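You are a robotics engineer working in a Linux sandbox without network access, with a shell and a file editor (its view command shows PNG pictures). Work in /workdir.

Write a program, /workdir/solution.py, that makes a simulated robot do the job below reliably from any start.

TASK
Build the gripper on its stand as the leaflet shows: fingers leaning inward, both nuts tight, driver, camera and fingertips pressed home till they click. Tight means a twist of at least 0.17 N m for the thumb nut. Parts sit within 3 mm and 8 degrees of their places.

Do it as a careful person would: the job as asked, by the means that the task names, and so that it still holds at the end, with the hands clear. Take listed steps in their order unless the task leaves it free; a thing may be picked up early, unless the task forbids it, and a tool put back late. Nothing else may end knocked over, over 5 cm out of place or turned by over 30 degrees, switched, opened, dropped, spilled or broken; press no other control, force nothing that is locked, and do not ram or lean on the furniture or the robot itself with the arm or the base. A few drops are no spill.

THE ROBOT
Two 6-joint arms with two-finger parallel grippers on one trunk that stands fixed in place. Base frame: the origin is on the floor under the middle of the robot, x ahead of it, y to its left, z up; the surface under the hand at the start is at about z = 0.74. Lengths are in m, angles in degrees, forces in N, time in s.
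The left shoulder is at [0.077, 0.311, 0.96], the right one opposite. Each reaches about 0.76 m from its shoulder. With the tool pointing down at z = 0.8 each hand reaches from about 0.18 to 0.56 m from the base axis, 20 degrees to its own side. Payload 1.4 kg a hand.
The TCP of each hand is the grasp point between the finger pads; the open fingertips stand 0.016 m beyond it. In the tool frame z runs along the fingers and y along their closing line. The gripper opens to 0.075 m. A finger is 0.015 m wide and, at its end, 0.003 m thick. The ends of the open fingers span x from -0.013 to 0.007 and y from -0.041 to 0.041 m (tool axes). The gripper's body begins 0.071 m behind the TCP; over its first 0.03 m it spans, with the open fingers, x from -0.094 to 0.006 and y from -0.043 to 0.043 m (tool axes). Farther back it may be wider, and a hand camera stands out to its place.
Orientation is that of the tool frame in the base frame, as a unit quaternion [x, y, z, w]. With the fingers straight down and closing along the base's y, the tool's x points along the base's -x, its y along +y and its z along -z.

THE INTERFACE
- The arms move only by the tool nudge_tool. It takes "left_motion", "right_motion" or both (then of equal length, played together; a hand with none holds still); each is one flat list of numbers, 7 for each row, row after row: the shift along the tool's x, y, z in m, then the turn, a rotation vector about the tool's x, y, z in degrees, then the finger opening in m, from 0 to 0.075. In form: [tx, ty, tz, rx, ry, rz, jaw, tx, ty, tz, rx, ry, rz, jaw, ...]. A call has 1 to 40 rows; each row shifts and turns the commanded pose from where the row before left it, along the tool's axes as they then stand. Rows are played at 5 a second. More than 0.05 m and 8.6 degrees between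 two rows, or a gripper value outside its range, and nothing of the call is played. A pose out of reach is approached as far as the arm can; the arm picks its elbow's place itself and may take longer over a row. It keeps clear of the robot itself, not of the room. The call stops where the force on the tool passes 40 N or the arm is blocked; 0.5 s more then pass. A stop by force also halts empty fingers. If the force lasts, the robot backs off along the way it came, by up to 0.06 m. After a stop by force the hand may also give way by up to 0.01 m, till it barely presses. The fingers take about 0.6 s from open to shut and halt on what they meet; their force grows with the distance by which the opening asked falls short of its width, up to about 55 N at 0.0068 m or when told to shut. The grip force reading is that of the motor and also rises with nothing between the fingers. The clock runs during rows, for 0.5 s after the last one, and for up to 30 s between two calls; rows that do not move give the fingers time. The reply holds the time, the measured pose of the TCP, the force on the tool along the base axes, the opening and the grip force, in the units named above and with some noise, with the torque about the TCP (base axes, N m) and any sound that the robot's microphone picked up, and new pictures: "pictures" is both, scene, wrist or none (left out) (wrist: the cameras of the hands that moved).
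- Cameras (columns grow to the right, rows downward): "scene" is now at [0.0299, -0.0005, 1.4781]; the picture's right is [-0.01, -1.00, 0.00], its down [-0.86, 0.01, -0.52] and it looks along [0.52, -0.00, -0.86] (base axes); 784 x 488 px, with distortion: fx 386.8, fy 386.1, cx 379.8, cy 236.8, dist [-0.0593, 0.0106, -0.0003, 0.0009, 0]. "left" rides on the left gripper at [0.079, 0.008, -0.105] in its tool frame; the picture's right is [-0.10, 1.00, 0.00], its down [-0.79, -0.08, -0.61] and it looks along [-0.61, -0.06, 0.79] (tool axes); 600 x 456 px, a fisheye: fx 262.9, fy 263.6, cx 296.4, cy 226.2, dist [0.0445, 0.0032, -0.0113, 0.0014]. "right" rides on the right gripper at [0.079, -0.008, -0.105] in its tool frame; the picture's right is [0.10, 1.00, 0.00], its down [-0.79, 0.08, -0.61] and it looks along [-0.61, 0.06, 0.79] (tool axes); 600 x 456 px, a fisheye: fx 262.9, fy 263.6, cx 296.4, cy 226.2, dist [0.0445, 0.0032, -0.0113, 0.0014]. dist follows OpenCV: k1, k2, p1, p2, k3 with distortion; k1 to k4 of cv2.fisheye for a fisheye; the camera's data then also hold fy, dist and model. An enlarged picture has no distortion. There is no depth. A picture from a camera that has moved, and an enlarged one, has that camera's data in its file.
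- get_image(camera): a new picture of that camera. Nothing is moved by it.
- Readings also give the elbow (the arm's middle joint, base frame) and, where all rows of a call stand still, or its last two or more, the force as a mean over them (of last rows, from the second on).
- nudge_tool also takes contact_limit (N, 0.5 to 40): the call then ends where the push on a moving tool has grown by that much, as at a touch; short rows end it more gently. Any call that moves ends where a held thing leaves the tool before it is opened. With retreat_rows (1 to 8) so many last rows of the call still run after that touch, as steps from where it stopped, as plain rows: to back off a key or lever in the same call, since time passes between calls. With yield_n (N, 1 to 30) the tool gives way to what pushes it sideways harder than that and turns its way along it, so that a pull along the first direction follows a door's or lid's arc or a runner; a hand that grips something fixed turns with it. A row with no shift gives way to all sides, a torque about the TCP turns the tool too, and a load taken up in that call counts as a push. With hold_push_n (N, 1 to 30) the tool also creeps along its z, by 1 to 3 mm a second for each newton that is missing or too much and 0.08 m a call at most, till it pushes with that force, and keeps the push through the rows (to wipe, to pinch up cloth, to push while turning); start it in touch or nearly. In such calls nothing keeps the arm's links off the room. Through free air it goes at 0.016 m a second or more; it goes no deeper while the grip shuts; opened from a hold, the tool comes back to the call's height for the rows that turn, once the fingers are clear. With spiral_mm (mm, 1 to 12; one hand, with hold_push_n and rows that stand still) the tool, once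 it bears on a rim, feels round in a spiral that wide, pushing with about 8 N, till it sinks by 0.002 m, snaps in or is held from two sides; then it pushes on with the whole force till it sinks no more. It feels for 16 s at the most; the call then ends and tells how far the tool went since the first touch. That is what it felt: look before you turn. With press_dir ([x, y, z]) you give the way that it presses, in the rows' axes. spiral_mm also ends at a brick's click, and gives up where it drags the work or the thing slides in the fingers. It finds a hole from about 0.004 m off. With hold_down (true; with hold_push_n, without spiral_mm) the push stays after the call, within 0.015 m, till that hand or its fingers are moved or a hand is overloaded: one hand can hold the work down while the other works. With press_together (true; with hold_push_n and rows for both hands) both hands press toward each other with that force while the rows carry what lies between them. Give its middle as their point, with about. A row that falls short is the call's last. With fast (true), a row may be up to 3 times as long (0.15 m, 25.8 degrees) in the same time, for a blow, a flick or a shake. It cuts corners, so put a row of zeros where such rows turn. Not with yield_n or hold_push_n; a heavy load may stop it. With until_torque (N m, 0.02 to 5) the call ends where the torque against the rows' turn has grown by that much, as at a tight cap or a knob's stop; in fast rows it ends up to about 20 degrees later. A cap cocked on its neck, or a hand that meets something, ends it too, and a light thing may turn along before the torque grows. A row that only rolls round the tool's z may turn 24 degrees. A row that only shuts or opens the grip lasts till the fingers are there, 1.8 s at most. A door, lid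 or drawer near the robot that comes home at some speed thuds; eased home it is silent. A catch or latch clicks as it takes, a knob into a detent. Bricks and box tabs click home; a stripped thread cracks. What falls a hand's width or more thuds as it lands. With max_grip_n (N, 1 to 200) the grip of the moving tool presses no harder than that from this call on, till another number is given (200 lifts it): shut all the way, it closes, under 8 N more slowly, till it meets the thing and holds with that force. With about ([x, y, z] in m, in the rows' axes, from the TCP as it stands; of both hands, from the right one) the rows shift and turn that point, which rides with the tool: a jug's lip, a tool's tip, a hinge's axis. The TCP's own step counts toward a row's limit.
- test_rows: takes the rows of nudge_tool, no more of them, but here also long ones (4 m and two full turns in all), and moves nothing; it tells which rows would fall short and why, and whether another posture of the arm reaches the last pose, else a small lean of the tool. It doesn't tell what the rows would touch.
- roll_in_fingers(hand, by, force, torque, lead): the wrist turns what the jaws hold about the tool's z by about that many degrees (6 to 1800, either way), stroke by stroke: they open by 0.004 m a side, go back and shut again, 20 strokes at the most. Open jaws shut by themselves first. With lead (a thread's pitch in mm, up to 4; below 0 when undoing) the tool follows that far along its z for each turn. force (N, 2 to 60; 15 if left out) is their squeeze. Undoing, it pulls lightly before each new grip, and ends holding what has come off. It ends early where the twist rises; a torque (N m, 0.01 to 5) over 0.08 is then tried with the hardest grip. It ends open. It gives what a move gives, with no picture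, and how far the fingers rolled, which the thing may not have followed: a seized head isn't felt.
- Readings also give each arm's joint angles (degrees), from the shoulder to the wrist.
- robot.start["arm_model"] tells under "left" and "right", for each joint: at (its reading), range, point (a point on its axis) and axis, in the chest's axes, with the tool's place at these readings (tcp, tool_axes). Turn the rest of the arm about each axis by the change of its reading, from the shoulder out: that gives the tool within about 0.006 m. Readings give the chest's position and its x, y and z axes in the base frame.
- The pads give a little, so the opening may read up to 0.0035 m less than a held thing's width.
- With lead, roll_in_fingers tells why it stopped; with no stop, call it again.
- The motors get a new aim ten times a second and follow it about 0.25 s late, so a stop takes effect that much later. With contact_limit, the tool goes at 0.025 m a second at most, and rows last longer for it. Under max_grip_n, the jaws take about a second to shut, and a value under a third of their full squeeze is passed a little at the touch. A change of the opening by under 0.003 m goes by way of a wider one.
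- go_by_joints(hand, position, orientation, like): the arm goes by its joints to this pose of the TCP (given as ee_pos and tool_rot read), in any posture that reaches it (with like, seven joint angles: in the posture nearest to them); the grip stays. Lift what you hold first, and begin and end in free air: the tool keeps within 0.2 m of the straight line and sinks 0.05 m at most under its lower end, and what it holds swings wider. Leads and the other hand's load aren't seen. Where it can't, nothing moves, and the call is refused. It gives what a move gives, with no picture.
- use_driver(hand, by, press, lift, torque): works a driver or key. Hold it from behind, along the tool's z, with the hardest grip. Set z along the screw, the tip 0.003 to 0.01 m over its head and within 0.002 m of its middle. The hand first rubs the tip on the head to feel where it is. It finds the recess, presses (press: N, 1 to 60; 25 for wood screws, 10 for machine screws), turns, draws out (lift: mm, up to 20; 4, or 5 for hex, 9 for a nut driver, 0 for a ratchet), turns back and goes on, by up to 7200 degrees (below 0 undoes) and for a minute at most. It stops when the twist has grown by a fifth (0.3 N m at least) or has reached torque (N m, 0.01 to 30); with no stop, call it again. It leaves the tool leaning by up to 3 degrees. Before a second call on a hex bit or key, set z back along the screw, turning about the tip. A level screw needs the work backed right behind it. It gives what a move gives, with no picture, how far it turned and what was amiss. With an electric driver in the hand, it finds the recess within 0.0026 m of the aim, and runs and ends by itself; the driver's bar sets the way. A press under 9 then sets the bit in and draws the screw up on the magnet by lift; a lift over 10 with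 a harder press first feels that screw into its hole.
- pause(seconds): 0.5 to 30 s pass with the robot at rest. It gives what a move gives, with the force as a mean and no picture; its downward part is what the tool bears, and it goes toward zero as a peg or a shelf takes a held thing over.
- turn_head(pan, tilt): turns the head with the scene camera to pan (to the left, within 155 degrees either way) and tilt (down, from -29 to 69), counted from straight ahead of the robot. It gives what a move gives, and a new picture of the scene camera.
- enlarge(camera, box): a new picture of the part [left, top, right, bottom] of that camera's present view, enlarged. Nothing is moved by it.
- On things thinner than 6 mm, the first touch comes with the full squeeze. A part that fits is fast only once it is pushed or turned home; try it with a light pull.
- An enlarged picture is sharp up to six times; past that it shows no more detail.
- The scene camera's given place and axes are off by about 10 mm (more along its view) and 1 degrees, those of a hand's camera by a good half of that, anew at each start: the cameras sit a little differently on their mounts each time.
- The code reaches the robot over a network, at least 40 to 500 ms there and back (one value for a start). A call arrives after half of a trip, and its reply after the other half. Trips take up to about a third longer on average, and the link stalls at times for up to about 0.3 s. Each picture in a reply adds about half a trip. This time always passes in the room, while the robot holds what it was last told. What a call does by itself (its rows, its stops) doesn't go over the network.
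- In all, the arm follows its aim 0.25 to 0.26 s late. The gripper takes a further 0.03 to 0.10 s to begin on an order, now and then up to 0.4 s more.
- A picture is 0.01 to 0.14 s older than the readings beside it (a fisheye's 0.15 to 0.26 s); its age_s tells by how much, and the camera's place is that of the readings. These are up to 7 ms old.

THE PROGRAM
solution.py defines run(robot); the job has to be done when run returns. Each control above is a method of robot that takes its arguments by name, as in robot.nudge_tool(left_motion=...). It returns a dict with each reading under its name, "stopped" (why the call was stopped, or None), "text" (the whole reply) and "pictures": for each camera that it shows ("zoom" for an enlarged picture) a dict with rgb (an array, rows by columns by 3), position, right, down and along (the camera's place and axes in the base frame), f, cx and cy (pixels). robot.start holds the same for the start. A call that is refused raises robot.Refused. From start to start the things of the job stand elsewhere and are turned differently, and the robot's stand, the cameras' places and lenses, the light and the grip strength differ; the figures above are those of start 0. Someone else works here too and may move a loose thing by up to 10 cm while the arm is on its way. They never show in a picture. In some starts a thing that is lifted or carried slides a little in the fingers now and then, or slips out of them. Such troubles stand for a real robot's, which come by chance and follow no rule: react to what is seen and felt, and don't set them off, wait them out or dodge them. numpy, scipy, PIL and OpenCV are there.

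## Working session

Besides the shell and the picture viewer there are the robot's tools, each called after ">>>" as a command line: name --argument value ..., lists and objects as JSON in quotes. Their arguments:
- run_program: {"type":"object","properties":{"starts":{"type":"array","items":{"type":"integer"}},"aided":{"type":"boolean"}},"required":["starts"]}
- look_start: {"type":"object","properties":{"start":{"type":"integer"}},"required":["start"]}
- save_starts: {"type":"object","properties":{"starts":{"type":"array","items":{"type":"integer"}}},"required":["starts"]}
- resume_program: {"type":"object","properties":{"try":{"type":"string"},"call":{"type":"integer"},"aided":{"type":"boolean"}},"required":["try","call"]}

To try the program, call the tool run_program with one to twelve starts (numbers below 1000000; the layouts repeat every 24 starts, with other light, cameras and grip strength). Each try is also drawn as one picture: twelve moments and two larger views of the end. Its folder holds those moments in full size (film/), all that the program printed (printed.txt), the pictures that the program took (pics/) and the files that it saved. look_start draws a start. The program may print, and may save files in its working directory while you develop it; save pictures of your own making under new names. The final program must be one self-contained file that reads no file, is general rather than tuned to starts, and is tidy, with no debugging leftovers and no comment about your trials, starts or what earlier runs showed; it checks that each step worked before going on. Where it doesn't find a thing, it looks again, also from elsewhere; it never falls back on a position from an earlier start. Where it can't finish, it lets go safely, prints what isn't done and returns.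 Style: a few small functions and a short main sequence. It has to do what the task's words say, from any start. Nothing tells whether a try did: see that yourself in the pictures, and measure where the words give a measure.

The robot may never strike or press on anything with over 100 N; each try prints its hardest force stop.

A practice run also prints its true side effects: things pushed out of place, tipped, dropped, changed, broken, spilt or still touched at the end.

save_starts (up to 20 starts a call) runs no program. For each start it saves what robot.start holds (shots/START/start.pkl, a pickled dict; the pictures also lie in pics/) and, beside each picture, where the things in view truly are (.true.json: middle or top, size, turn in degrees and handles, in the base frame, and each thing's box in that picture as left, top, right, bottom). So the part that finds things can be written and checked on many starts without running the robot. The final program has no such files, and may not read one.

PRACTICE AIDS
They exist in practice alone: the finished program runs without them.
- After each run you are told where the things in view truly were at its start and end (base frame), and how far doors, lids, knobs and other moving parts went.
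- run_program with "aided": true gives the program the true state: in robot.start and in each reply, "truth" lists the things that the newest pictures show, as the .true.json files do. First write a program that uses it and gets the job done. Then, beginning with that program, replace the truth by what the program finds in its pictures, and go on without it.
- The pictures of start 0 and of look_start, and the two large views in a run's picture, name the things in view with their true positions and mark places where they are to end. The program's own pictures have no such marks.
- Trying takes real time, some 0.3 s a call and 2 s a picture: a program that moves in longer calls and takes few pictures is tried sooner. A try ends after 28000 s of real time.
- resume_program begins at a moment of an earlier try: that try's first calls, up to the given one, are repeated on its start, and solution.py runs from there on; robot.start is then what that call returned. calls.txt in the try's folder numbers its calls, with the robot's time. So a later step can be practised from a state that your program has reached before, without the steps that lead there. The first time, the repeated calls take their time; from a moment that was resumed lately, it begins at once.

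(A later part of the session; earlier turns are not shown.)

```bash
cd /workdir && cat src/f_arm.py src/g_plan.py
```

```text
# ---------------------------------------------------------------- one arm, and how far its readings are off

OPEN = 0.075
RUN_IN = 0.015
MOUNT = {"left": pose((0.079, 0.008, -0.105), rot(np.radians((-28.43, -31.39, 91.75)))),
         "right": pose((0.079, -0.008, -0.105), rot(np.radians((-30.58, -27.70, 81.06))))}

# How far off things may be: each joint, the bench's place and turn, and the tool's place and turn in one posture.
ARM_DOUBT = np.r_[[2.2 * DEG] * 6, 0.015, 0.015, 0.008, np.radians((0.4, 0.4, 0.8)), [1.3 * MM] * 3, [0.22 * DEG] * 3]
LOCAL = np.arange(18) >= 12
# Turns that take up the play of the joints that gravity leaves slack, and the joints' stiffness in N m per radian.
PLAY = np.radians((0.7, 0, 0, 0, -1.8, 1.6))
STIFFNESS = np.array([400, 400, 400, 26, 26, 26])
MOST_LAG = np.radians((2, 4, 8, 6, 4, 4))


class Trouble(Exception):
    """A step did not work."""


def twist(frame):
    return np.r_[frame[:3, 3], rotvec(frame)]


class Arm:
    """Moves one arm. Poses named reading or command are the motors'; all others are true ones."""

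    def __init__(self, robot, hand, sounds):
        self.robot, self.hand, self.sounds = robot, hand, sounds
        self.error, self.doubt = np.zeros(len(ARM_DOUBT)), np.diag(ARM_DOUBT ** 2)
        self.mount, self.mount_quality = MOUNT[hand], 0.3
        self.held, self.hold, self.hold_quality, self.seat = None, None, 1.0, None
        self.base, self.lag = np.zeros(3), np.zeros(6)
        self.joints = joints_of(robot.start, hand)
        self.take(robot.start)
        self.command, self.jaw, self.anchored = self.reading, min(self.width, OPEN), False

    def take(self, reply):
        joints = joints_of(reply, self.hand)
        kept = np.exp(-norm(joints - self.joints) * LOCAL)
        self.error = self.error * kept
        self.doubt = self.doubt * np.outer(kept, kept) + np.diag((1 - kept ** 2) * ARM_DOUBT ** 2)
        self.sounds += re.findall(r"\b(snap|pop)\b", reply["text"])
        self.reply, self.joints, self.width = reply, joints, reply[self.hand + "_width"]
        self.reading = pose(reply[self.hand + "_ee_pos"], Rotation.from_quat(reply[self.hand + "_tool_rot"]).as_matrix())
        return reply

    def truly(self, joints, error=None):
        """Where the tool is at these joint readings."""
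        error = self.error if error is None else error
        tool = pose(error[6:9], rot(error[9:12])) @ links(self.hand, joints + error[:6])[-1]
        return pose(tool[:3, 3] + error[12:15], rot(error[15:]) @ tool[:3, :3])

    def solve(self, tools):
        """The joint readings that bring the tool to these poses, and the room that the joints have left."""
        plain = pose(matrix=rot(-self.error[15:])) @ tools
        plain[..., :3, 3] = tools[..., :3, 3] - self.error[12:15]
        joints, room = solve_joints(self.hand, inv(pose(self.error[6:9], rot(self.error[9:12]))) @ plain, self.error[:6])
        return joints, np.minimum(room, solve_joints(self.hand, pose(-self.base) @ tools)[1])

    def bend(self, joints):
        """How far the elbow is from straight, as it is read or as it truly is."""
        true = solve_joints(self.hand, pose(-self.base) @ self.truly(joints))[0]
        return max(min(joints[2], true[2]) - JOINT_LOW[2], 10 * DEG)

    def blur(self, joints):
        """How far off the tool may be at these joint readings."""
        here = self.truly(joints)[:3, 3]
        slopes = np.array([self.truly(joints, self.error + step)[:3, 3] - here for step in np.eye(18) * 1e-5]) * 1e5
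        return np.sqrt(np.trace(slopes.T @ self.doubt @ slopes))

    def tool_with(self, error):
        return self.truly(self.joints, error) @ inv(links(self.hand, self.joints)[-1]) @ self.reading

    @property
    def tool(self):
        return self.tool_with(self.error)

    @property
    def camera(self):
        return self.tool @ self.mount

    @property
    def load(self):
        """The pose of the held part."""
        return self.tool @ self.hold

    @property
    def goal(self):
        """The true pose that the present command stands for."""
        return self.truly(solve_joints(self.hand, self.command)[0])

    def camera_slopes(self):
        back = inv(self.camera)
        return np.column_stack([twist(back @ self.tool_with(self.error + step) @ self.mount) * 1e5
                                for step in np.eye(len(self.error)) * 1e-5])

    def camera_doubt(self):
        """A root of the doubt in the camera's pose for a new picture."""
        self.doubt = self.doubt + np.diag(0.3 * LOCAL * ARM_DOUBT ** 2)
        slopes = self.camera_slopes()
        return np.linalg.cholesky(slopes @ self.doubt @ slopes.T)

    def learn(self, camera, spread):
        """Takes in where a picture showed the camera to be."""
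        slopes = self.camera_slopes()
        before = slopes @ self.doubt @ slopes.T
        gain = self.doubt @ slopes.T @ np.linalg.inv(before)
        for _ in range(3):
            self.error = self.error + gain @ twist(inv(self.camera) @ camera)
        self.doubt = self.doubt - gain @ (before - spread) @ gain.T

    def own_scene(self):
        """The hand and what it holds, as they stand in the way of its camera."""
        tool = inv(self.mount)
        return hand_scene(tool, self.width) + ([(self.held.body, tool @ self.hold, False)] if self.held else [])

    def rows(self, commands):
        """Rows to these commands, rounded as the robot rounds them."""
        rows = []
        for target in commands:
            start, (distance, angle) = self.command, apart(self.command, target)
            count = 1 + int(max(distance / 0.048, angle / 8.4))
            for share in np.arange(1, count + 1) / count:
                step = inv(self.command) @ between(start, target, share)
                shift, turn = step[:3, 3].round(4), np.degrees(rotvec(step)).round(2)
                self.command = self.command @ pose(shift, rot(np.radians(turn)))
                rows.append([*shift, *turn, self.jaw])
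        return rows

    def through(self, way):
        return self.rows([links(self.hand, within_limits(joints))[-1] for joints in way])

    def shift(self, by, stride):
        """Rows that move the tool straight by a vector, none longer than stride."""
        start, count = self.goal, 1 + int(norm(by) / stride)
        return self.through(self.solve(np.array([shifted(start, by * k / count) for k in range(1, count + 1)]))[0])

    def lower(self, tool, rise=RUN_IN):
        """Rows that rise and come down to a pose, always from one side, so that the joints trail alike each time."""
        heights = np.r_[rise, rise, np.linspace(rise, 0, 1 + round(rise / (3 * MM)))]
        aside = np.r_[0, np.minimum(heights[1:] / RUN_IN, 1)]
        joints = self.solve(np.array([shifted(tool, EZ * height) for height in heights]))[0]
        return self.through(joints + self.lag - np.outer(aside, PLAY))

    def glide(self, tool, force=0.0):
        """Rows that go slowly on to a pose and press down there with a force."""
        start, end = solve_joints(self.hand, self.command)[0], self.solve(tool)[0]
        levers = [apply(self.truly(end - step) - self.truly(end), PAD)[2] * 1e4 for step in np.eye(6) * 1e-4]
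        end = end + self.lag + force * np.divide(levers, STIFFNESS)
        distance, angle = apart(self.truly(start), self.truly(end))
        return self.through(np.linspace(start, end, 2 + int(max(distance / (2.5 * MM), angle / 1.5)))[1:])

    def wiggle(self, size):
        """Rows that shake the tool to and fro in four directions, turning it a little."""
        middle, bearing = self.command, self.joints[0]
        ends = [(side * rot(EZ * bearing) @ (x, 1.5 * y, 0), side * turn)
                for x, y, turn in ((0, 1, 0), (1, 0, 0), (0.7, 0.7, 1), (0.7, -0.7, 1)) for side in (1, 0, -1, 0)]
        return self.rows([slid(middle, (*(size * by), turn * DEG)) for by, turn in ends])

    def correct(self, tool, gain=1.0):
        """Takes in how far the joints stopped short of a pose."""
        self.lag = np.clip(self.lag + gain * (self.solve(tool)[0] - self.solve(self.tool)[0]), -MOST_LAG, MOST_LAG)

    def centre(self, tool, gain):
        """Takes in how far the hand stopped aside of a pose, with a gain for each of x, y and z."""
        self.correct(shifted(self.tool, np.multiply(gain, apply(tool, PAD) - apply(self.tool, PAD))))

    def wait(self, count, jaw=None):
        self.jaw = self.jaw if jaw is None else round(float(np.clip(jaw, 0, OPEN)), 4)
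        return [[0, 0, 0, 0, 0, 0, self.jaw]] * count

    def play(self, rows, pictures=None, **options):
        """Plays the rows; true if the torque that was asked for ended them. Any other stop is a trouble."""
        for first in range(0, len(rows), 40):
            last = first + 40 >= len(rows)
            if pictures and last:
                options["pictures"] = pictures
            motion = [float(value) for row in rows[first:first + 40] for value in row]
            reply = self.take(self.robot.nudge_tool(**{self.hand + "_motion": motion}, **options))
            strayed = "out of reach" in reply["text"] or last and apart(self.reading, self.command)[0] > 0.06
            stopped = reply["stopped"] or strayed and "the arm fell short of its way"
            if stopped:
                self.command, self.anchored, self.lag = self.reading, False, np.zeros(6)
            if self.held and self.width < 3 * MM:
                kind, self.held = self.held.kind, None
                raise Trouble(f"the {kind} slipped out of the fingers")
            if stopped and "torque grew" not in stopped:
                raise Trouble(stopped)
            if stopped:
                return True
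        return False

    def anchor(self):
        """Makes the robot's command the same as ours again. The hand has to be in free air."""
        if not self.anchored:
            try:
                self.take(self.robot.go_by_joints(
                    hand=self.hand, position=self.command[:3, 3].tolist(),
                    orientation=Rotation.from_matrix(self.command[:3, :3]).as_quat().tolist(),
                    like=list(self.reply[self.hand + "_joint angles"])))
                self.anchored = not self.reply["stopped"]
            except self.robot.Refused as refusal:
                note("anchor refused", refusal)  #DEV
                pass


# ---------------------------------------------------------------- choosing grasps and ways

PAD = np.array([0, 0, 8 * MM])
ROOMY = 0.03
ROUND = range(0, 360, 15)
ACROSS_X, ACROSS_Y = (90, 270), (0, 180)

# Where the pads may take each part: point (mm), ways to face, width (mm), and a cost for the poorer ones.
GRIPS = {
    "driver": [((0, y, z), ACROSS_X, 16, (y / 9) ** 2 + (z - 12) / 5) for y in (0, 10, -10, 17, -17) for z in (20, 26)]
              + [((x, 0, z), ACROSS_Y, 40, abs(x) + (z - 20) / 5) for x in (0, 5, -5) for z in (20, 26)],
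    "motor": [((0, 0, z), ROUND, 32, (z - 28) / 8) for z in (28, 36)],
    "channel": [((x, 0, 10), ACROSS_Y, 55.7, (x / 20) ** 2) for x in (0, 18, -18, 36, -36, 60, -60)],
    "pinion": [((0, 0, 18.5), range(0, 360, 12), 13.1, 0)],
    "slider": [((0, 0, 23), ACROSS_X, 12, 0), ((0, 0, 23), ACROSS_Y, 16, 0.5)],
    "cover": [((x, 0, 8), ACROSS_Y, 56, (x / 20) ** 2) for x in (0, 18, -18, 36, -36, 60, -60)],
    "nut": [((0, 0, 10.5), ROUND, 23.7, 0)],
    "finger": [((-2, 0, 32), ACROSS_Y, 21.2, 0), ((-6, 0, 42), ACROSS_Y, 20.6, 0.5), ((-12, 0, 63.5), ACROSS_X, 8, 1.5)],
    "fingertip": [((0, y, z), ACROSS_X, 15, (abs(y) + z - 14) / 2) for y in (0, 6, -6) for z in (14, 20)]
                 + [((0, 0, z), ACROSS_Y, 21, (z - 14) / 2) for z in (14, 20)],
    "camera": [((0, y, z), ACROSS_X, 44, abs(y) / 2 + (z - 20) / 2) for y in (0, 7, -7) for z in (20, 24)]
              + [((x, 0, z), ACROSS_Y, 22, (x / 9) ** 2 + (z - 20) / 2) for x in (0, 10, -10, 18, -18) for z in (20, 24)],
}


class Grasp:
    """A pose of the tool in a part's frame."""

    def __init__(self, tool, width, cost=0.0):
        self.tool, self.width, self.cost, self.point = tool, width, cost, apply(tool, PAD)


def grasp_at(point, yaw, pitch, width, cost):
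    tool = flat(*np.multiply(point, MM), yaw) @ pose(matrix=rot(EY * (180 - pitch) * DEG)) @ pose(-PAD)
    return Grasp(tool, width * MM, cost)


def grasps_of(kind, pitches):
    return [grasp_at(point, yaw, pitch, width, cost)
            for point, yaws, width, cost in GRIPS[kind] for yaw in yaws for pitch in pitches]


GRASPS = {kind: grasps_of(kind, (-20, -10, 0, 10, *range(18, 63, 4))) for kind in GRIPS}


def clearance(arm, tool, opening, things, joints=None, load=None):
    """The least gap between the arm and the things, the robot's own platform and, but for the fingers, the table."""
    movers = [(body, frame, 0.0 if body in JAWS else 0.004) for body, frame, _ in hand_scene(tool, opening)]
    movers += [(LENS, tool, 0.002)] + ([(load[0], tool @ load[1], 0.0)] if load else [])
    elbow, wrist, hub = (frame[:3, 3] for frame in links(arm.hand, arm.solve(tool)[0] if joints is None else joints)[2:5])
    bones = np.vstack([np.linspace(elbow, wrist, 7), hub])
    gap = min([ROOMY] + [apply(frame, body.corners)[:, 2].min() - TABLE_Z for body, frame, spare in movers if spare])
    for other, there, shy in [(t.body, t.frame, 0.0) for t in things] + [(PLATFORM, pose(arm.base), 0.012)]:
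        back, middle = inv(there), apply(there, other.middle)
        gap = other.gap(apply(back, bones), gap + 0.05) - 0.05
        for body, frame, spare in movers:
            if norm(apply(frame, body.middle) - middle) < body.radius + other.radius + gap:
                gap = other.gap(apply(back @ frame, body.probes), gap + spare + shy)
                gap = body.gap(apply(inv(frame) @ there, other.probes), gap) - spare - shy
    return gap


def strain(arm, tools, rise):
    """A cost for working at these poses and that far above them: infinite out of reach."""
    above = tools.copy()
    above[..., 2, 3] += rise
    room = np.minimum(arm.solve(tools)[1], arm.solve(above)[1] + 1)
    lean = np.degrees(np.arccos(np.clip(-0.985 * tools[..., 2, 2] - 0.174 * tools[..., 2, 0], -1, 1)))
    low = (tools[..., 2, :3] @ OUTERMOST.T).min(-1) + tools[..., 2, 3] - TABLE_Z
    return np.where((room > 3) & (low > 5 * MM), (lean / 25) ** 2 + (np.maximum(12 - room, 0) / 4) ** 2, np.inf)


class Site:
    """The poses in which a part may lie at one end of a move, with the cost of each arm and grasp there."""

    def __init__(self, arms, grasps, frames, things, spare, rise, weight=1.0):
        self.arms, self.grasps, self.frames, self.things = arms, grasps, np.array(frames), things
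        self.spare, self.rise, self.checked = np.broadcast_to(spare, len(frames)), rise, set()
        self.tools = self.frames[None] @ np.array([grasp.tool for grasp in grasps])[:, None]
        self.cost = weight * (np.array([strain(arm, self.tools, rise) for arm in arms])
                              + np.array([grasp.cost for grasp in grasps])[:, None] / 2)

    def check(self, arm, grasp, frame):
        """Adds the cost of a tight spot to one choice; false if that had not been done yet."""
        if (arm, grasp, frame) in self.checked:
            return True
        self.checked.add((arm, grasp, frame))
        gap, opening = ROOMY, min(self.grasps[grasp].width + self.spare[frame], OPEN)
        for rise in (0, self.rise / 2, self.rise):
            if gap > MM:
                tool = shifted(self.tools[grasp, frame], EZ * rise)
                gap = min(gap, clearance(self.arms[arm], tool, opening, self.things))
        self.cost[arm, grasp, frame] += (max(6 * MM - gap, 0) / (2.5 * MM)) ** 2 if gap > MM else np.inf
        return False


def cheapest(costs):
    return tuple(map(int, np.unravel_index(costs.argmin(), costs.shape)))


class Move:
    """The arm and grasp that best suit all the sites, and the pose at the first. With none, the cost is infinite."""

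    def __init__(self, *sites):
        while True:
            total = sum(site.cost.min(2) for site in sites)
            arm, grasp = cheapest(total)
            frames = [int(site.cost[arm, grasp].argmin()) for site in sites]
            if np.isinf(total.min()) or all(site.check(arm, grasp, frame) for site, frame in zip(sites, frames)):
                break
        first, self.cost = sites[0], total.min()
        self.arm, self.grasp, self.frame = first.arms[arm], first.grasps[grasp], first.frames[frames[0]]
        self.opening = min(self.grasp.width + first.spare[frames[0]], OPEN)


def best_stop(held, anew, target):
    """The pose on the mat in which to leave a held part so that a new grasp can bring it to the target."""
    far = np.linalg.norm(held.frames[:, :3, 3] - held.arms[0].tool[:3, 3], axis=1)
    while True:
        onward = anew.cost + target.cost.min(2, keepdims=True)
        total = held.cost[0, 0] + np.minimum(onward.min((0, 1)), 50) + 3 * far
        stop = int(total.argmin())
        choice = cheapest(onward[..., stop])
        if np.isinf(total[stop]):
            raise Trouble("there is no room on the mat")
        if all([held.check(0, 0, stop), anew.check(*choice, stop), target.check(*choice, *cheapest(target.cost[choice]))]):
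            return held.frames[stop]


def raised(arm, joints, height, outward=0.0):
    """Joint readings with the tool at least that high, drawn in as far as that takes."""
    tool = arm.truly(joints)
    away = unit((tool[:3, 3] - ARM_BASE[arm.hand]) * (1, 1, 0))
    tools = np.array([shifted(tool, EZ * max(height - tool[2, 3], 0) + away * (outward - back))
                      for back in np.arange(0, 0.25, 0.005)])
    found, room = arm.solve(tools)
    return within_limits(found[np.minimum(room, min(5, arm.solve(tool)[1] - 0.5)).argmax()])


def spaced(arm, corners):
    """Joint readings along straight legs between the corners, one row apart: slower at the corners and far out."""
    way, shares = [corners[0]], np.linspace(0, 1, 13)
    for a, b in zip(corners, corners[1:]):
        tools = [links(arm.hand, a + share * (b - a))[-1] for share in shares]
        stretch = np.diff([6 / np.sin(arm.bend(a + share * (b - a)) / 2) for share in shares])
        steps = np.maximum([max(d / 0.036, angle / 7) for d, angle in map(apart, tools, tools[1:])], abs(stretch))
        length = np.r_[0, np.cumsum(steps)]
        if length[-1] > 0.02:
            marks = np.cumsum([0.4] + [1] * int(length[-1] + 0.3) + [0.4])
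            way += [a + share * (b - a) for share in np.interp(marks * length[-1] / marks[-1], length, shares)]
    return way


def gap_at(arm, joints, things):
    """The least gap that the arm and its load leave at these joint readings."""
    tool, load = arm.truly(joints), arm.held and (arm.held.body, arm.hold)
    lowest = apply(tool @ load[1], load[0].corners)[:, 2].min() if load else apply(tool, 2 * PAD)[2]
    return min(clearance(arm, tool, max(arm.width, arm.jaw), things, joints, load), lowest - TABLE_Z)


def find_way(arm, end, things):
    """Joint readings that lead from the present command to those of end, clear of everything."""
    start = solve_joints(arm.hand, arm.command)[0]
    ends = [(arm.truly(joints), gap_at(arm, joints, things)) for joints in (start, end)]

    def spare(joints):
        """By how much the gap exceeds what is wanted; near the ends less is wanted."""
        tool = arm.truly(joints)
        wanted = [gap - 0.4 * abs(gap) - 2 * MM + 0.4 * norm((tool - there)[:2, 3]) + 0.7 * MM * apart(tool, there)[1]
                  for there, gap in ends]
        return gap_at(arm, joints, things) - min(ROOMY - MM, *wanted)

    best = (-np.inf, None)
    for outward in (0, 0.07, -0.08):
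        for height in TABLE_Z + np.array([0, 0.1, 0.13, 0.16, 0.19, 0.22, 0.26, 0.3]):
            way = spaced(arm, [start, raised(arm, start, height, outward), raised(arm, end, height, outward), end])
            least = 0.0
            for joints in way[1:]:
                if least > best[0]:
                    least = min(least, spare(joints))
            if least >= 0:
                return way
            best = max(best, (least, way), key=lambda item: item[0])
    note("tight way", best[0] * 1000)  #DEV
    if best[0] < -0.02:
        raise Trouble("there is no clear way for the arm")
    return best[1]
```

```bash
cd /workdir && cat src/h_bench.py
```

```text
# ---------------------------------------------------------------- what the robot knows of the bench

KIT = {"channel": 1, "cover": 1, "slider": 2, "camera": 1, "fingertip": 2, "nut": 2, "pinion": 1,
       "finger": 2, "motor": 1, "driver": 1}
# Postures of the left arm from which its camera overlooks the mat; in the first it is out of the way.
LOOKOUTS = [(78, 0, 8, 75, 0, 0), (45, 0, 8, 60, 0, 0), (5, 0, 8, 60, 0, 0), (-35, 0, 8, 60, 0, 0),
            (-25, 32, -35, 60, 0, 0), (0, 32, -35, 60, 0, 0), (30, 32, -35, 60, 0, 0)]
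SURE = 0.6
MOVABLE = ("slider", "finger", "fingertip")

# How far off a part may be: on the mat, in a firm grip, after sliding in the grip, in its seat, and moved there.
ON_MAT = np.r_[3 * MM, 3 * MM, 0.01 * MM, 4 * DEG]
FIRM_HOLD = np.r_[0.3 * MM, 0.2 * MM, 0.3 * MM, 0.2 * DEG, 0.3 * DEG, 0.2 * DEG]
SLID_HOLD = np.r_[3 * MM, 0.6 * MM, 3 * MM, 0.8 * DEG, 10 * DEG, 0.8 * DEG]
PLAY_IN_SEAT = np.r_[0.6 * MM, 0.3 * MM, 0.05 * MM, 0.5 * DEG, 0.5 * DEG, 0.5 * DEG]
MOVED_IN_SEAT = np.r_[3 * MM, 0.6 * MM, 0.1 * MM, 1.5 * DEG, 1.5 * DEG, 1.5 * DEG]


class Bench:
    def __init__(self, robot):
        self.robot, self.sounds = robot, []
        self.arms = [Arm(robot, hand, self.sounds) for hand in HANDS]
        self.lenses = {name: View(picture) for name, picture in robot.start["pictures"].items()}
        self.things, self.stand, self.head_error, self.leaflet_quality = [], None, np.eye(4), 0.5
        self.mat, self.untouched = np.zeros(GROUND.shape[:2], bool), True

    def missing(self):
        known = [thing.kind for thing in self.things] + [arm.held.kind for arm in self.arms if arm.held]
        return [kind for kind in KIT if known.count(kind) < KIT[kind]]

    def besides(self, thing):
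        return [other for other in self.things if other is not thing]

    def loose(self, kind):
        return [thing for thing in self.things if thing.loose and thing.kind == kind]

    def forget(self, thing):
        if thing.loose:
            self.things.remove(thing)

    @property
    def clicked(self):
        """Whether the last catch that was heard took hold."""
        return self.sounds[-1:] == ["snap"]

    def zoom(self, name, camera, points, margin):
        """An enlarged picture of these points, with a margin (m) round them."""
        lens, points = self.lenses[name], apply(inv(camera), np.atleast_2d(points))
        pixels, size = lens.project(points), np.array([lens.width, lens.height])
        shape = size / lens.width if name == "scene" else np.ones(2)
        wide = (np.ptp(pixels, axis=0) + 2 * margin * lens.focal / norm(points.mean(0))) / shape
        span = shape * np.clip(wide.max(), lens.width / (6 if name == "scene" else 3.3), (size / shape).min() - 2)
        corner = np.clip((pixels.min(0) + pixels.max(0) - span) / 2, 0, size - span)
        reply = self.robot.enlarge(camera=name, box=[int(value) for value in (*corner, *(corner + span))])
        return View(reply["pictures"]["zoom"])

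    def find_stand(self, view):
        """Finds the stand, and by it the true height and tilt of the head's camera."""
        for spot in TopView(view, view.told).spots("stand", [])[:5]:
            rough = recognise(view, view.told, "stand", spot, [])
            frame = rough.frame
            if rough.quality > 0.4:
                near = self.zoom("scene", view.told, apply(frame, BODY["stand"].corners), 0.015)
                fit = Fit([near], lambda x: [[(BODY["stand"], inv(view.told) @ nudged(frame, x), True)]],
                          [0.02] * 3 + [2 * DEG] * 3, 18, 12)
                note("stand", rough.quality, fit.quality)  #DEV
                if fit.quality > SURE:
                    camera = level(view.told, nudged(frame, fit.x))
                    frame = camera @ inv(view.told) @ nudged(frame, fit.x)
                    self.stand = Thing("stand", flat(*frame[:2, 3], TABLE_Z, yaw_of(frame)))
                    self.things, self.head_error = [self.stand], inv(view.told) @ camera
                    return

    def find_leaflet(self, view, camera):
        """Finds the leaflet, which stands behind the stand and must not be touched."""
        yaws = [yaw_of(self.stand.frame) + turn for turn in range(-9, 10, 3)]
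        for x in np.arange(-0.24, 0.25, 0.06):
            fit = recognise(view, camera, "leaflet", apply(self.stand.frame, (x, 0.27, 0.1)), [], yaws=yaws)
            if fit.quality > self.leaflet_quality:
                self.things = [thing for thing in self.things if thing.kind != "leaflet"] + [Thing("leaflet", fit.frame)]
                self.leaflet_quality = fit.quality
        note("leaflet", self.leaflet_quality, [t.middle * 1000 for t in self.things if t.kind == "leaflet"])  #DEV

    def search(self, name, view, camera, hiding=()):
        """Looks for the missing parts in one picture, and forgets parts whose places it shows bare."""
        top = TopView(view, camera)
        self.mat |= top.mat
        for thing in [thing for thing in self.things if thing.loose and thing.on_mat]:
            place = (sample(view.cover(scene_of([thing], camera)), top.pixels) > 0) & top.inside
            if place.sum() > 30 and (np.linalg.norm(top.colour[place], axis=1) < 0.16).mean() > 0.75:
                note("gone", thing.kind)  #DEV
                self.things.remove(thing)
        for kind in self.missing():
            for spot in top.spots(kind, scene_of(self.things, camera) + list(hiding))[:KIT[kind] + 2]:
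                if kind in self.missing() and all(norm((t.middle - spot)[:2]) > 0.012 for t in self.things):
                    near = self.zoom(name, camera, spot, 1.2 * BODY[kind].radius + 0.02)
                    fit = (recognise if self.untouched else recognise_fallen)(
                        near, camera, kind, spot, scene_of(self.things, camera) + list(hiding))
                    note("search", name, kind, spot * 1000, fit.quality, tilt_of(fit.frame))  #DEV
                    if fit.quality > SURE:
                        self.things.append(Thing(kind, fit.frame, not self.untouched))

    def survey(self, pan=0):
        """Looks over the bench with the head; gives its camera's true pose."""
        view = View(self.robot.turn_head(pan=pan, tilt=60)["pictures"]["scene"])
        if self.stand is None:
            self.find_stand(view)
        else:
            fit = Fit([view], lambda x: [scene_of(self.things, view.told @ nudged(self.head_error, x))],
                      [0.01] * 3 + [0.7 * DEG] * 3, 5, 12)
            self.head_error = nudged(self.head_error, fit.x * (fit.quality > 0.5))
        camera = view.told @ self.head_error
        if self.stand is not None:
            if self.leaflet_quality < 0.8:
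                self.find_leaflet(view, camera)
            self.search("scene", view, camera)
        return camera

    def riders(self):
        """The parts on the stand that can move along the channel."""
        return [thing for thing in self.things if thing.kind in MOVABLE and not thing.on_mat]

    def gauge(self):
        """Measures with the head where the sliders, and the parts on them, have got to."""
        for arm in self.arms:
            self.park(arm)
        camera, riders = self.survey(), self.riders()
        fixed = [thing for thing in self.things if thing.kind != "leaflet" and not thing.loose and thing not in riders]
        view = self.zoom("scene", camera, apply(self.stand.frame, EZ * 0.09), 0.08)
        fit = Fit([view], lambda x: [scene_of(fixed, nudged(camera, x)) + scene_of(riders, camera, False)],
                  [0.005] * 3 + [0.3 * DEG] * 3, 6, 15)
        camera = nudged(camera, fit.x)
        for thing in riders if fit.quality > 0.45 else ():
            back, hiding = inv(camera), scene_of(self.besides(thing), camera, False)
            best = best_of(fit_part(view, thing.body, lambda x: back @ nudged(thing.frame, x), hiding, MOVED_IN_SEAT, 0,
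                                    (shift * MM, 0, 0, 0, 0, 0)) for shift in sorted(np.arange(-7.5, 8, 1.5), key=abs))
            note("  gauge", fit.quality, thing.kind, best.quality, best.support, best.x[:3] * 1000, best.x[3:6] / DEG)  #DEV
            if best.support > 22:
                thing.frame = nudged(thing.frame, best.x)
        note_riders(self, view, camera)  #DEV

    def find_mount(self, arm, view):
        """Finds how the hand's camera sits, from the outlines of the fingers."""
        def layout(x):
            return [hand_scene(inv(nudged(MOUNT[arm.hand], x)), arm.width, True)]

        scene = layout(np.zeros(6))[0]
        shifts = np.mgrid[-11:12, -11:12, -20:21:2].reshape(3, -1).T * MM
        scores = Trace(view, scene).scores(scene, shifts)
        fit = best_of(Fit([view], layout, [0.004, 0.004, 0.007] + [0.2 * DEG] * 3, 4, start=(*shifts[k], 0, 0, 0))
                      for k in np.argsort(-scores)[:3])
        note("mount", arm.hand, fit.x[:3] * 1000, fit.x[3:] / DEG, fit.quality)  #DEV
        if fit.quality > arm.mount_quality:
            arm.mount, arm.mount_quality = nudged(MOUNT[arm.hand], fit.x), fit.quality

    def landmarks(self, arm):
        things = [thing for thing in self.things if thing.kind != "leaflet"]
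        things.sort(key=lambda thing: thing.loose * norm(thing.middle - arm.tool[:3, 3] + 0.05 * EZ))
        return things[:sum(not thing.loose for thing in things) + 8]

    def locate(self, arm, view, things=None):
        """Finds where the hand truly is from a picture of its camera; false if the picture does not tell."""
        camera, root, own, things = arm.camera, arm.camera_doubt(), arm.own_scene(), things or self.landmarks(arm)
        blur = view.focal[0] * (norm(root[3:5]) + norm(root[:2]) / 0.25) / 1.5

        def layout(x):
            return [scene_of(things, nudged(camera, root @ x)) + own]

        best = Fit([view], layout, np.ones(6), np.clip(blur, 5, 12), np.clip(2.5 * blur, 8, 50))
        for start in np.random.default_rng(0).normal(size=(14, 6)) * np.linspace(1, 3, 14)[:, None]:
            if best.quality < SURE:
                best = best_of([best, Fit([view], layout, np.full(6, 2.0), 12, 40, start)])
        note_fix(arm, view, layout, best, root, camera)  #DEV
        if best.quality > 0.47:
            arm.learn(nudged(camera, root @ best.x), root @ best.spread @ root.T)
        return best.quality > 0.47

    def look(self, arm, rows):
        """Plays the rows, takes a picture with the hand's camera and finds the hand's place by it."""
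        arm.play(rows + arm.wait(1), "wrist")
        view = View(arm.reply["pictures"][arm.hand])
        if arm.mount_quality < 0.8 and not arm.held:
            self.find_mount(arm, view)
        self.locate(arm, view)
        return view

    def hiding(self, arm, things):
        """All but these things, as they stand in the way of the hand's camera."""
        return scene_of([thing for thing in self.things if thing not in things], arm.camera, False) + arm.own_scene()

    def refit(self, arm, view, thing):
        """Corrects the place of a thing on the mat from the hand's picture; gives how well it fits."""
        back, hiding = inv(arm.camera), self.hiding(arm, [thing])
        fit = best_of(fit_part(view, thing.body, lambda x: back @ slid(thing.frame, x), hiding, ON_MAT, sweep)
                      for sweep in (0, 8))
        note("refit", thing.kind, fit.x[:3] * 1000, fit.x[3] / DEG, fit.x[4] * 100, fit.quality)  #DEV
        if fit.quality > 0.5:
            thing.frame = slid(thing.frame, fit.x)
        return fit.quality

    def find_hold(self, arm, view):
        """Finds how the held part sits between the fingers; the search is wider if it seems to have slid."""
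        back, hiding = inv(arm.mount), self.hiding(arm, [])[:-1]

        def fitted(doubt, sweep=0, tilt=0):
            return fit_part(view, arm.held.body, lambda x: nudged(back, x, PAD) @ arm.hold, hiding, doubt, sweep,
                            (0, 0, 0, 0, tilt * DEG, 0))

        best = fitted(FIRM_HOLD)
        note("  held firm", best.quality, best.x[:3] * 1000, best.x[3:6] / DEG, best.x[6] * 100)  #DEV
        if best.quality < min(0.85, arm.hold_quality - 0.04):
            best = best_of([best, fitted(FIRM_HOLD, 3)])
            for tilt in (0, 2.5, -2.5, 6, -6, 11, -11, 19, -19):
                if best.quality < 0.8:
                    fit = fitted(SLID_HOLD, 9, tilt)
                    best = fit if fit.quality > best.quality + 0.05 else best
            note("  held wide", best.quality, best.x[:3] * 1000, best.x[3:6] / DEG, best.x[6] * 100)  #DEV
        arm.hold_quality = best.quality if best.quality > 0.5 else 1.0
        if best.quality > 0.45:
            arm.hold = nudged(np.eye(4), best.x, PAD) @ arm.hold

    def close_look(self, arm, points, margin, things):
        """An enlarged picture from the hand, whose place is corrected by these things in it."""
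        camera, root, view = arm.camera, arm.camera_doubt(), self.zoom(arm.hand, arm.camera, points, margin)
        hiding, scale = self.hiding(arm, things), view.focal[0] * MM / 0.16

        def layout(x):
            return [scene_of(things, nudged(camera, root @ x)) + hiding]

        fit = best_of(Fit([view], layout, np.ones(6), reach * scale, sweep * scale) for reach, sweep in ((1.5, 0), (1, 4)))
        note_fix(arm, view, layout, fit, root, camera)  #DEV
        if fit.quality > 0.45:
            arm.learn(nudged(camera, root @ fit.x), root @ fit.spread @ root.T)
        return view

    def find_seat(self, arm, view, thing, lift=0.0):
        """Corrects the pose of a part on the stand, whose height is unsure by lift; gives how well it fits."""
        back, hiding = inv(arm.camera), self.hiding(arm, [thing])

        def fitted(doubt, sweep=0, tilt=0):
            return fit_part(view, thing.body, lambda x: back @ nudged(thing.frame, x), hiding,
                            doubt + np.eye(6)[2] * lift, sweep, (0, 0, 0, 0, tilt * DEG, 0))

        best = best_of([fitted(PLAY_IN_SEAT), fitted(PLAY_IN_SEAT, 5)])
        for tilt in (0, -2.5, 2.5, -5, 5):
            if best.quality < 0.75:
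                fit = fitted(MOVED_IN_SEAT, 8 + 2 * lift / MM, tilt)
                best = fit if fit.quality > best.quality + 0.05 else best
        note("  seat", thing.kind, best.quality, best.x[:3] * 1000, best.x[3:6] / DEG, best.x[6] * 100)  #DEV
        if best.quality > 0.5:
            thing.frame = nudged(thing.frame, best.x)
        return best.quality

    def identify(self, arm, thing):
        """Finds from close by how a part lies on the mat, or forgets it."""
        view = self.close_look(arm, thing.middle, thing.body.radius + 0.035,
                               [other for other in self.landmarks(arm) if other is not thing])
        fit = recognise_fallen(view, arm.camera, thing.kind, thing.middle, self.hiding(arm, [thing]))
        thing.frame, thing.doubtful, thing.stays_in_reach = fit.frame, False, False
        note("! identify", thing.kind, fit.quality, thing.middle * 1000, thing.frame[2, :3], true_pose(thing))  #DEV
        note_all(self, arm, view)  #DEV
        if fit.quality < 0.55:
            self.forget(thing)

    def inspect(self, arm, seat):
        """A close look at the held part, at its seat and at the part that the seat moves with."""
        body, bearer = arm.held.body, seat.twin or (None if seat.base is self.stand else seat.base)
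        points = np.vstack([apply(frame, body.corners) for frame in (seat.frame, arm.tool @ arm.hold)])
        view = self.close_look(arm, points, max(0.012, 0.06 - body.radius),
                               [thing for thing in self.landmarks(arm) if thing is not bearer])
        self.find_hold(arm, view)
        if bearer and seat.height(arm.load) > seat.entry - 2 * MM:
            self.find_seat(arm, view, bearer)
        note_all(self, arm, view)  #DEV

    def get_bearings(self):
        """Finds the stand, the parts and the hands' true places."""
        for arm in self.arms:
            self.find_mount(arm, self.lenses[arm.hand])
            self.park(arm)
        for pan in (0, 30, -30, 0):
            if self.stand is None:
                self.survey(pan)
        if self.stand is None:
            raise Trouble("the stand is not in sight")
        offsets = []
        for arm in self.arms:
            parked = arm.reply
            arm.take(self.robot.start)
            if self.locate(arm, self.lenses[arm.hand]):
                offsets.append((arm.tool - arm.reading)[:3, 3] * (1, 1, 0))
            arm.take(parked)
        for arm in self.arms:
            arm.base = np.mean(offsets or [arm.base], 0)
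        if self.missing():
            self.look_round()
        self.untouched = False

    def look_round(self, kinds=KIT):
        """Looks for missing parts of these kinds: with the head, then with each hand from several places."""
        def lacking():
            return set(kinds) & set(self.missing())

        for arm in self.arms:
            self.park(arm)
        for pan in (0, 35, -35):
            if lacking():
                self.survey(pan)
        for arm in sorted(self.arms, key=lambda arm: norm(ARM_BASE[arm.hand] - self.stand.middle)):
            for posture in LOOKOUTS:
                if lacking():
                    self.park(arm, posture)
                    self.search(arm.hand, self.look(arm, arm.wait(1)), arm.camera, arm.own_scene())
            self.park(arm)

    def way_rows(self, arm, joints):
        arm.anchor()
        return arm.through(find_way(arm, joints, self.things)[1:])

    def park(self, arm, posture=LOOKOUTS[0]):
        joints = np.radians(posture) * np.r_[np.sign(ARM_BASE[arm.hand][1]), [1] * 5]
        if abs(arm.joints - joints).max() > 4 * DEG and gap_at(arm, joints, self.things) > 0.02:
            arm.play(self.way_rows(arm, joints))

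    def travel(self, arm, tool):
        """Brings the hand to the first roomy pose above this one, with the other arm out of its way, and looks."""
        for other in self.arms:
            if other is not arm:
                self.park(other)
        joints = arm.solve(tool)[0]
        if arm.blur(joints) > 6 * MM:
            self.look(arm, self.way_rows(arm, raised(arm, joints, max(tool[2, 3] + 0.05, TABLE_Z + 0.17), -0.02)))
        tools = np.array([shifted(tool, EZ * up) for up in np.arange(0, 0.07, 0.01)])
        gaps = [min(gap_at(arm, joints, self.things), 0.012) if room > 2 else -1 for joints, room in zip(*arm.solve(tools))]
        tool = tools[np.argmax(gaps - 0.02 * tools[:, 2, 3])]
        arm.lag = np.zeros(6)
        rows = self.way_rows(arm, arm.solve(shifted(tool, EZ * RUN_IN))[0])
        return tool, self.look(arm, rows + arm.lower(tool))
```

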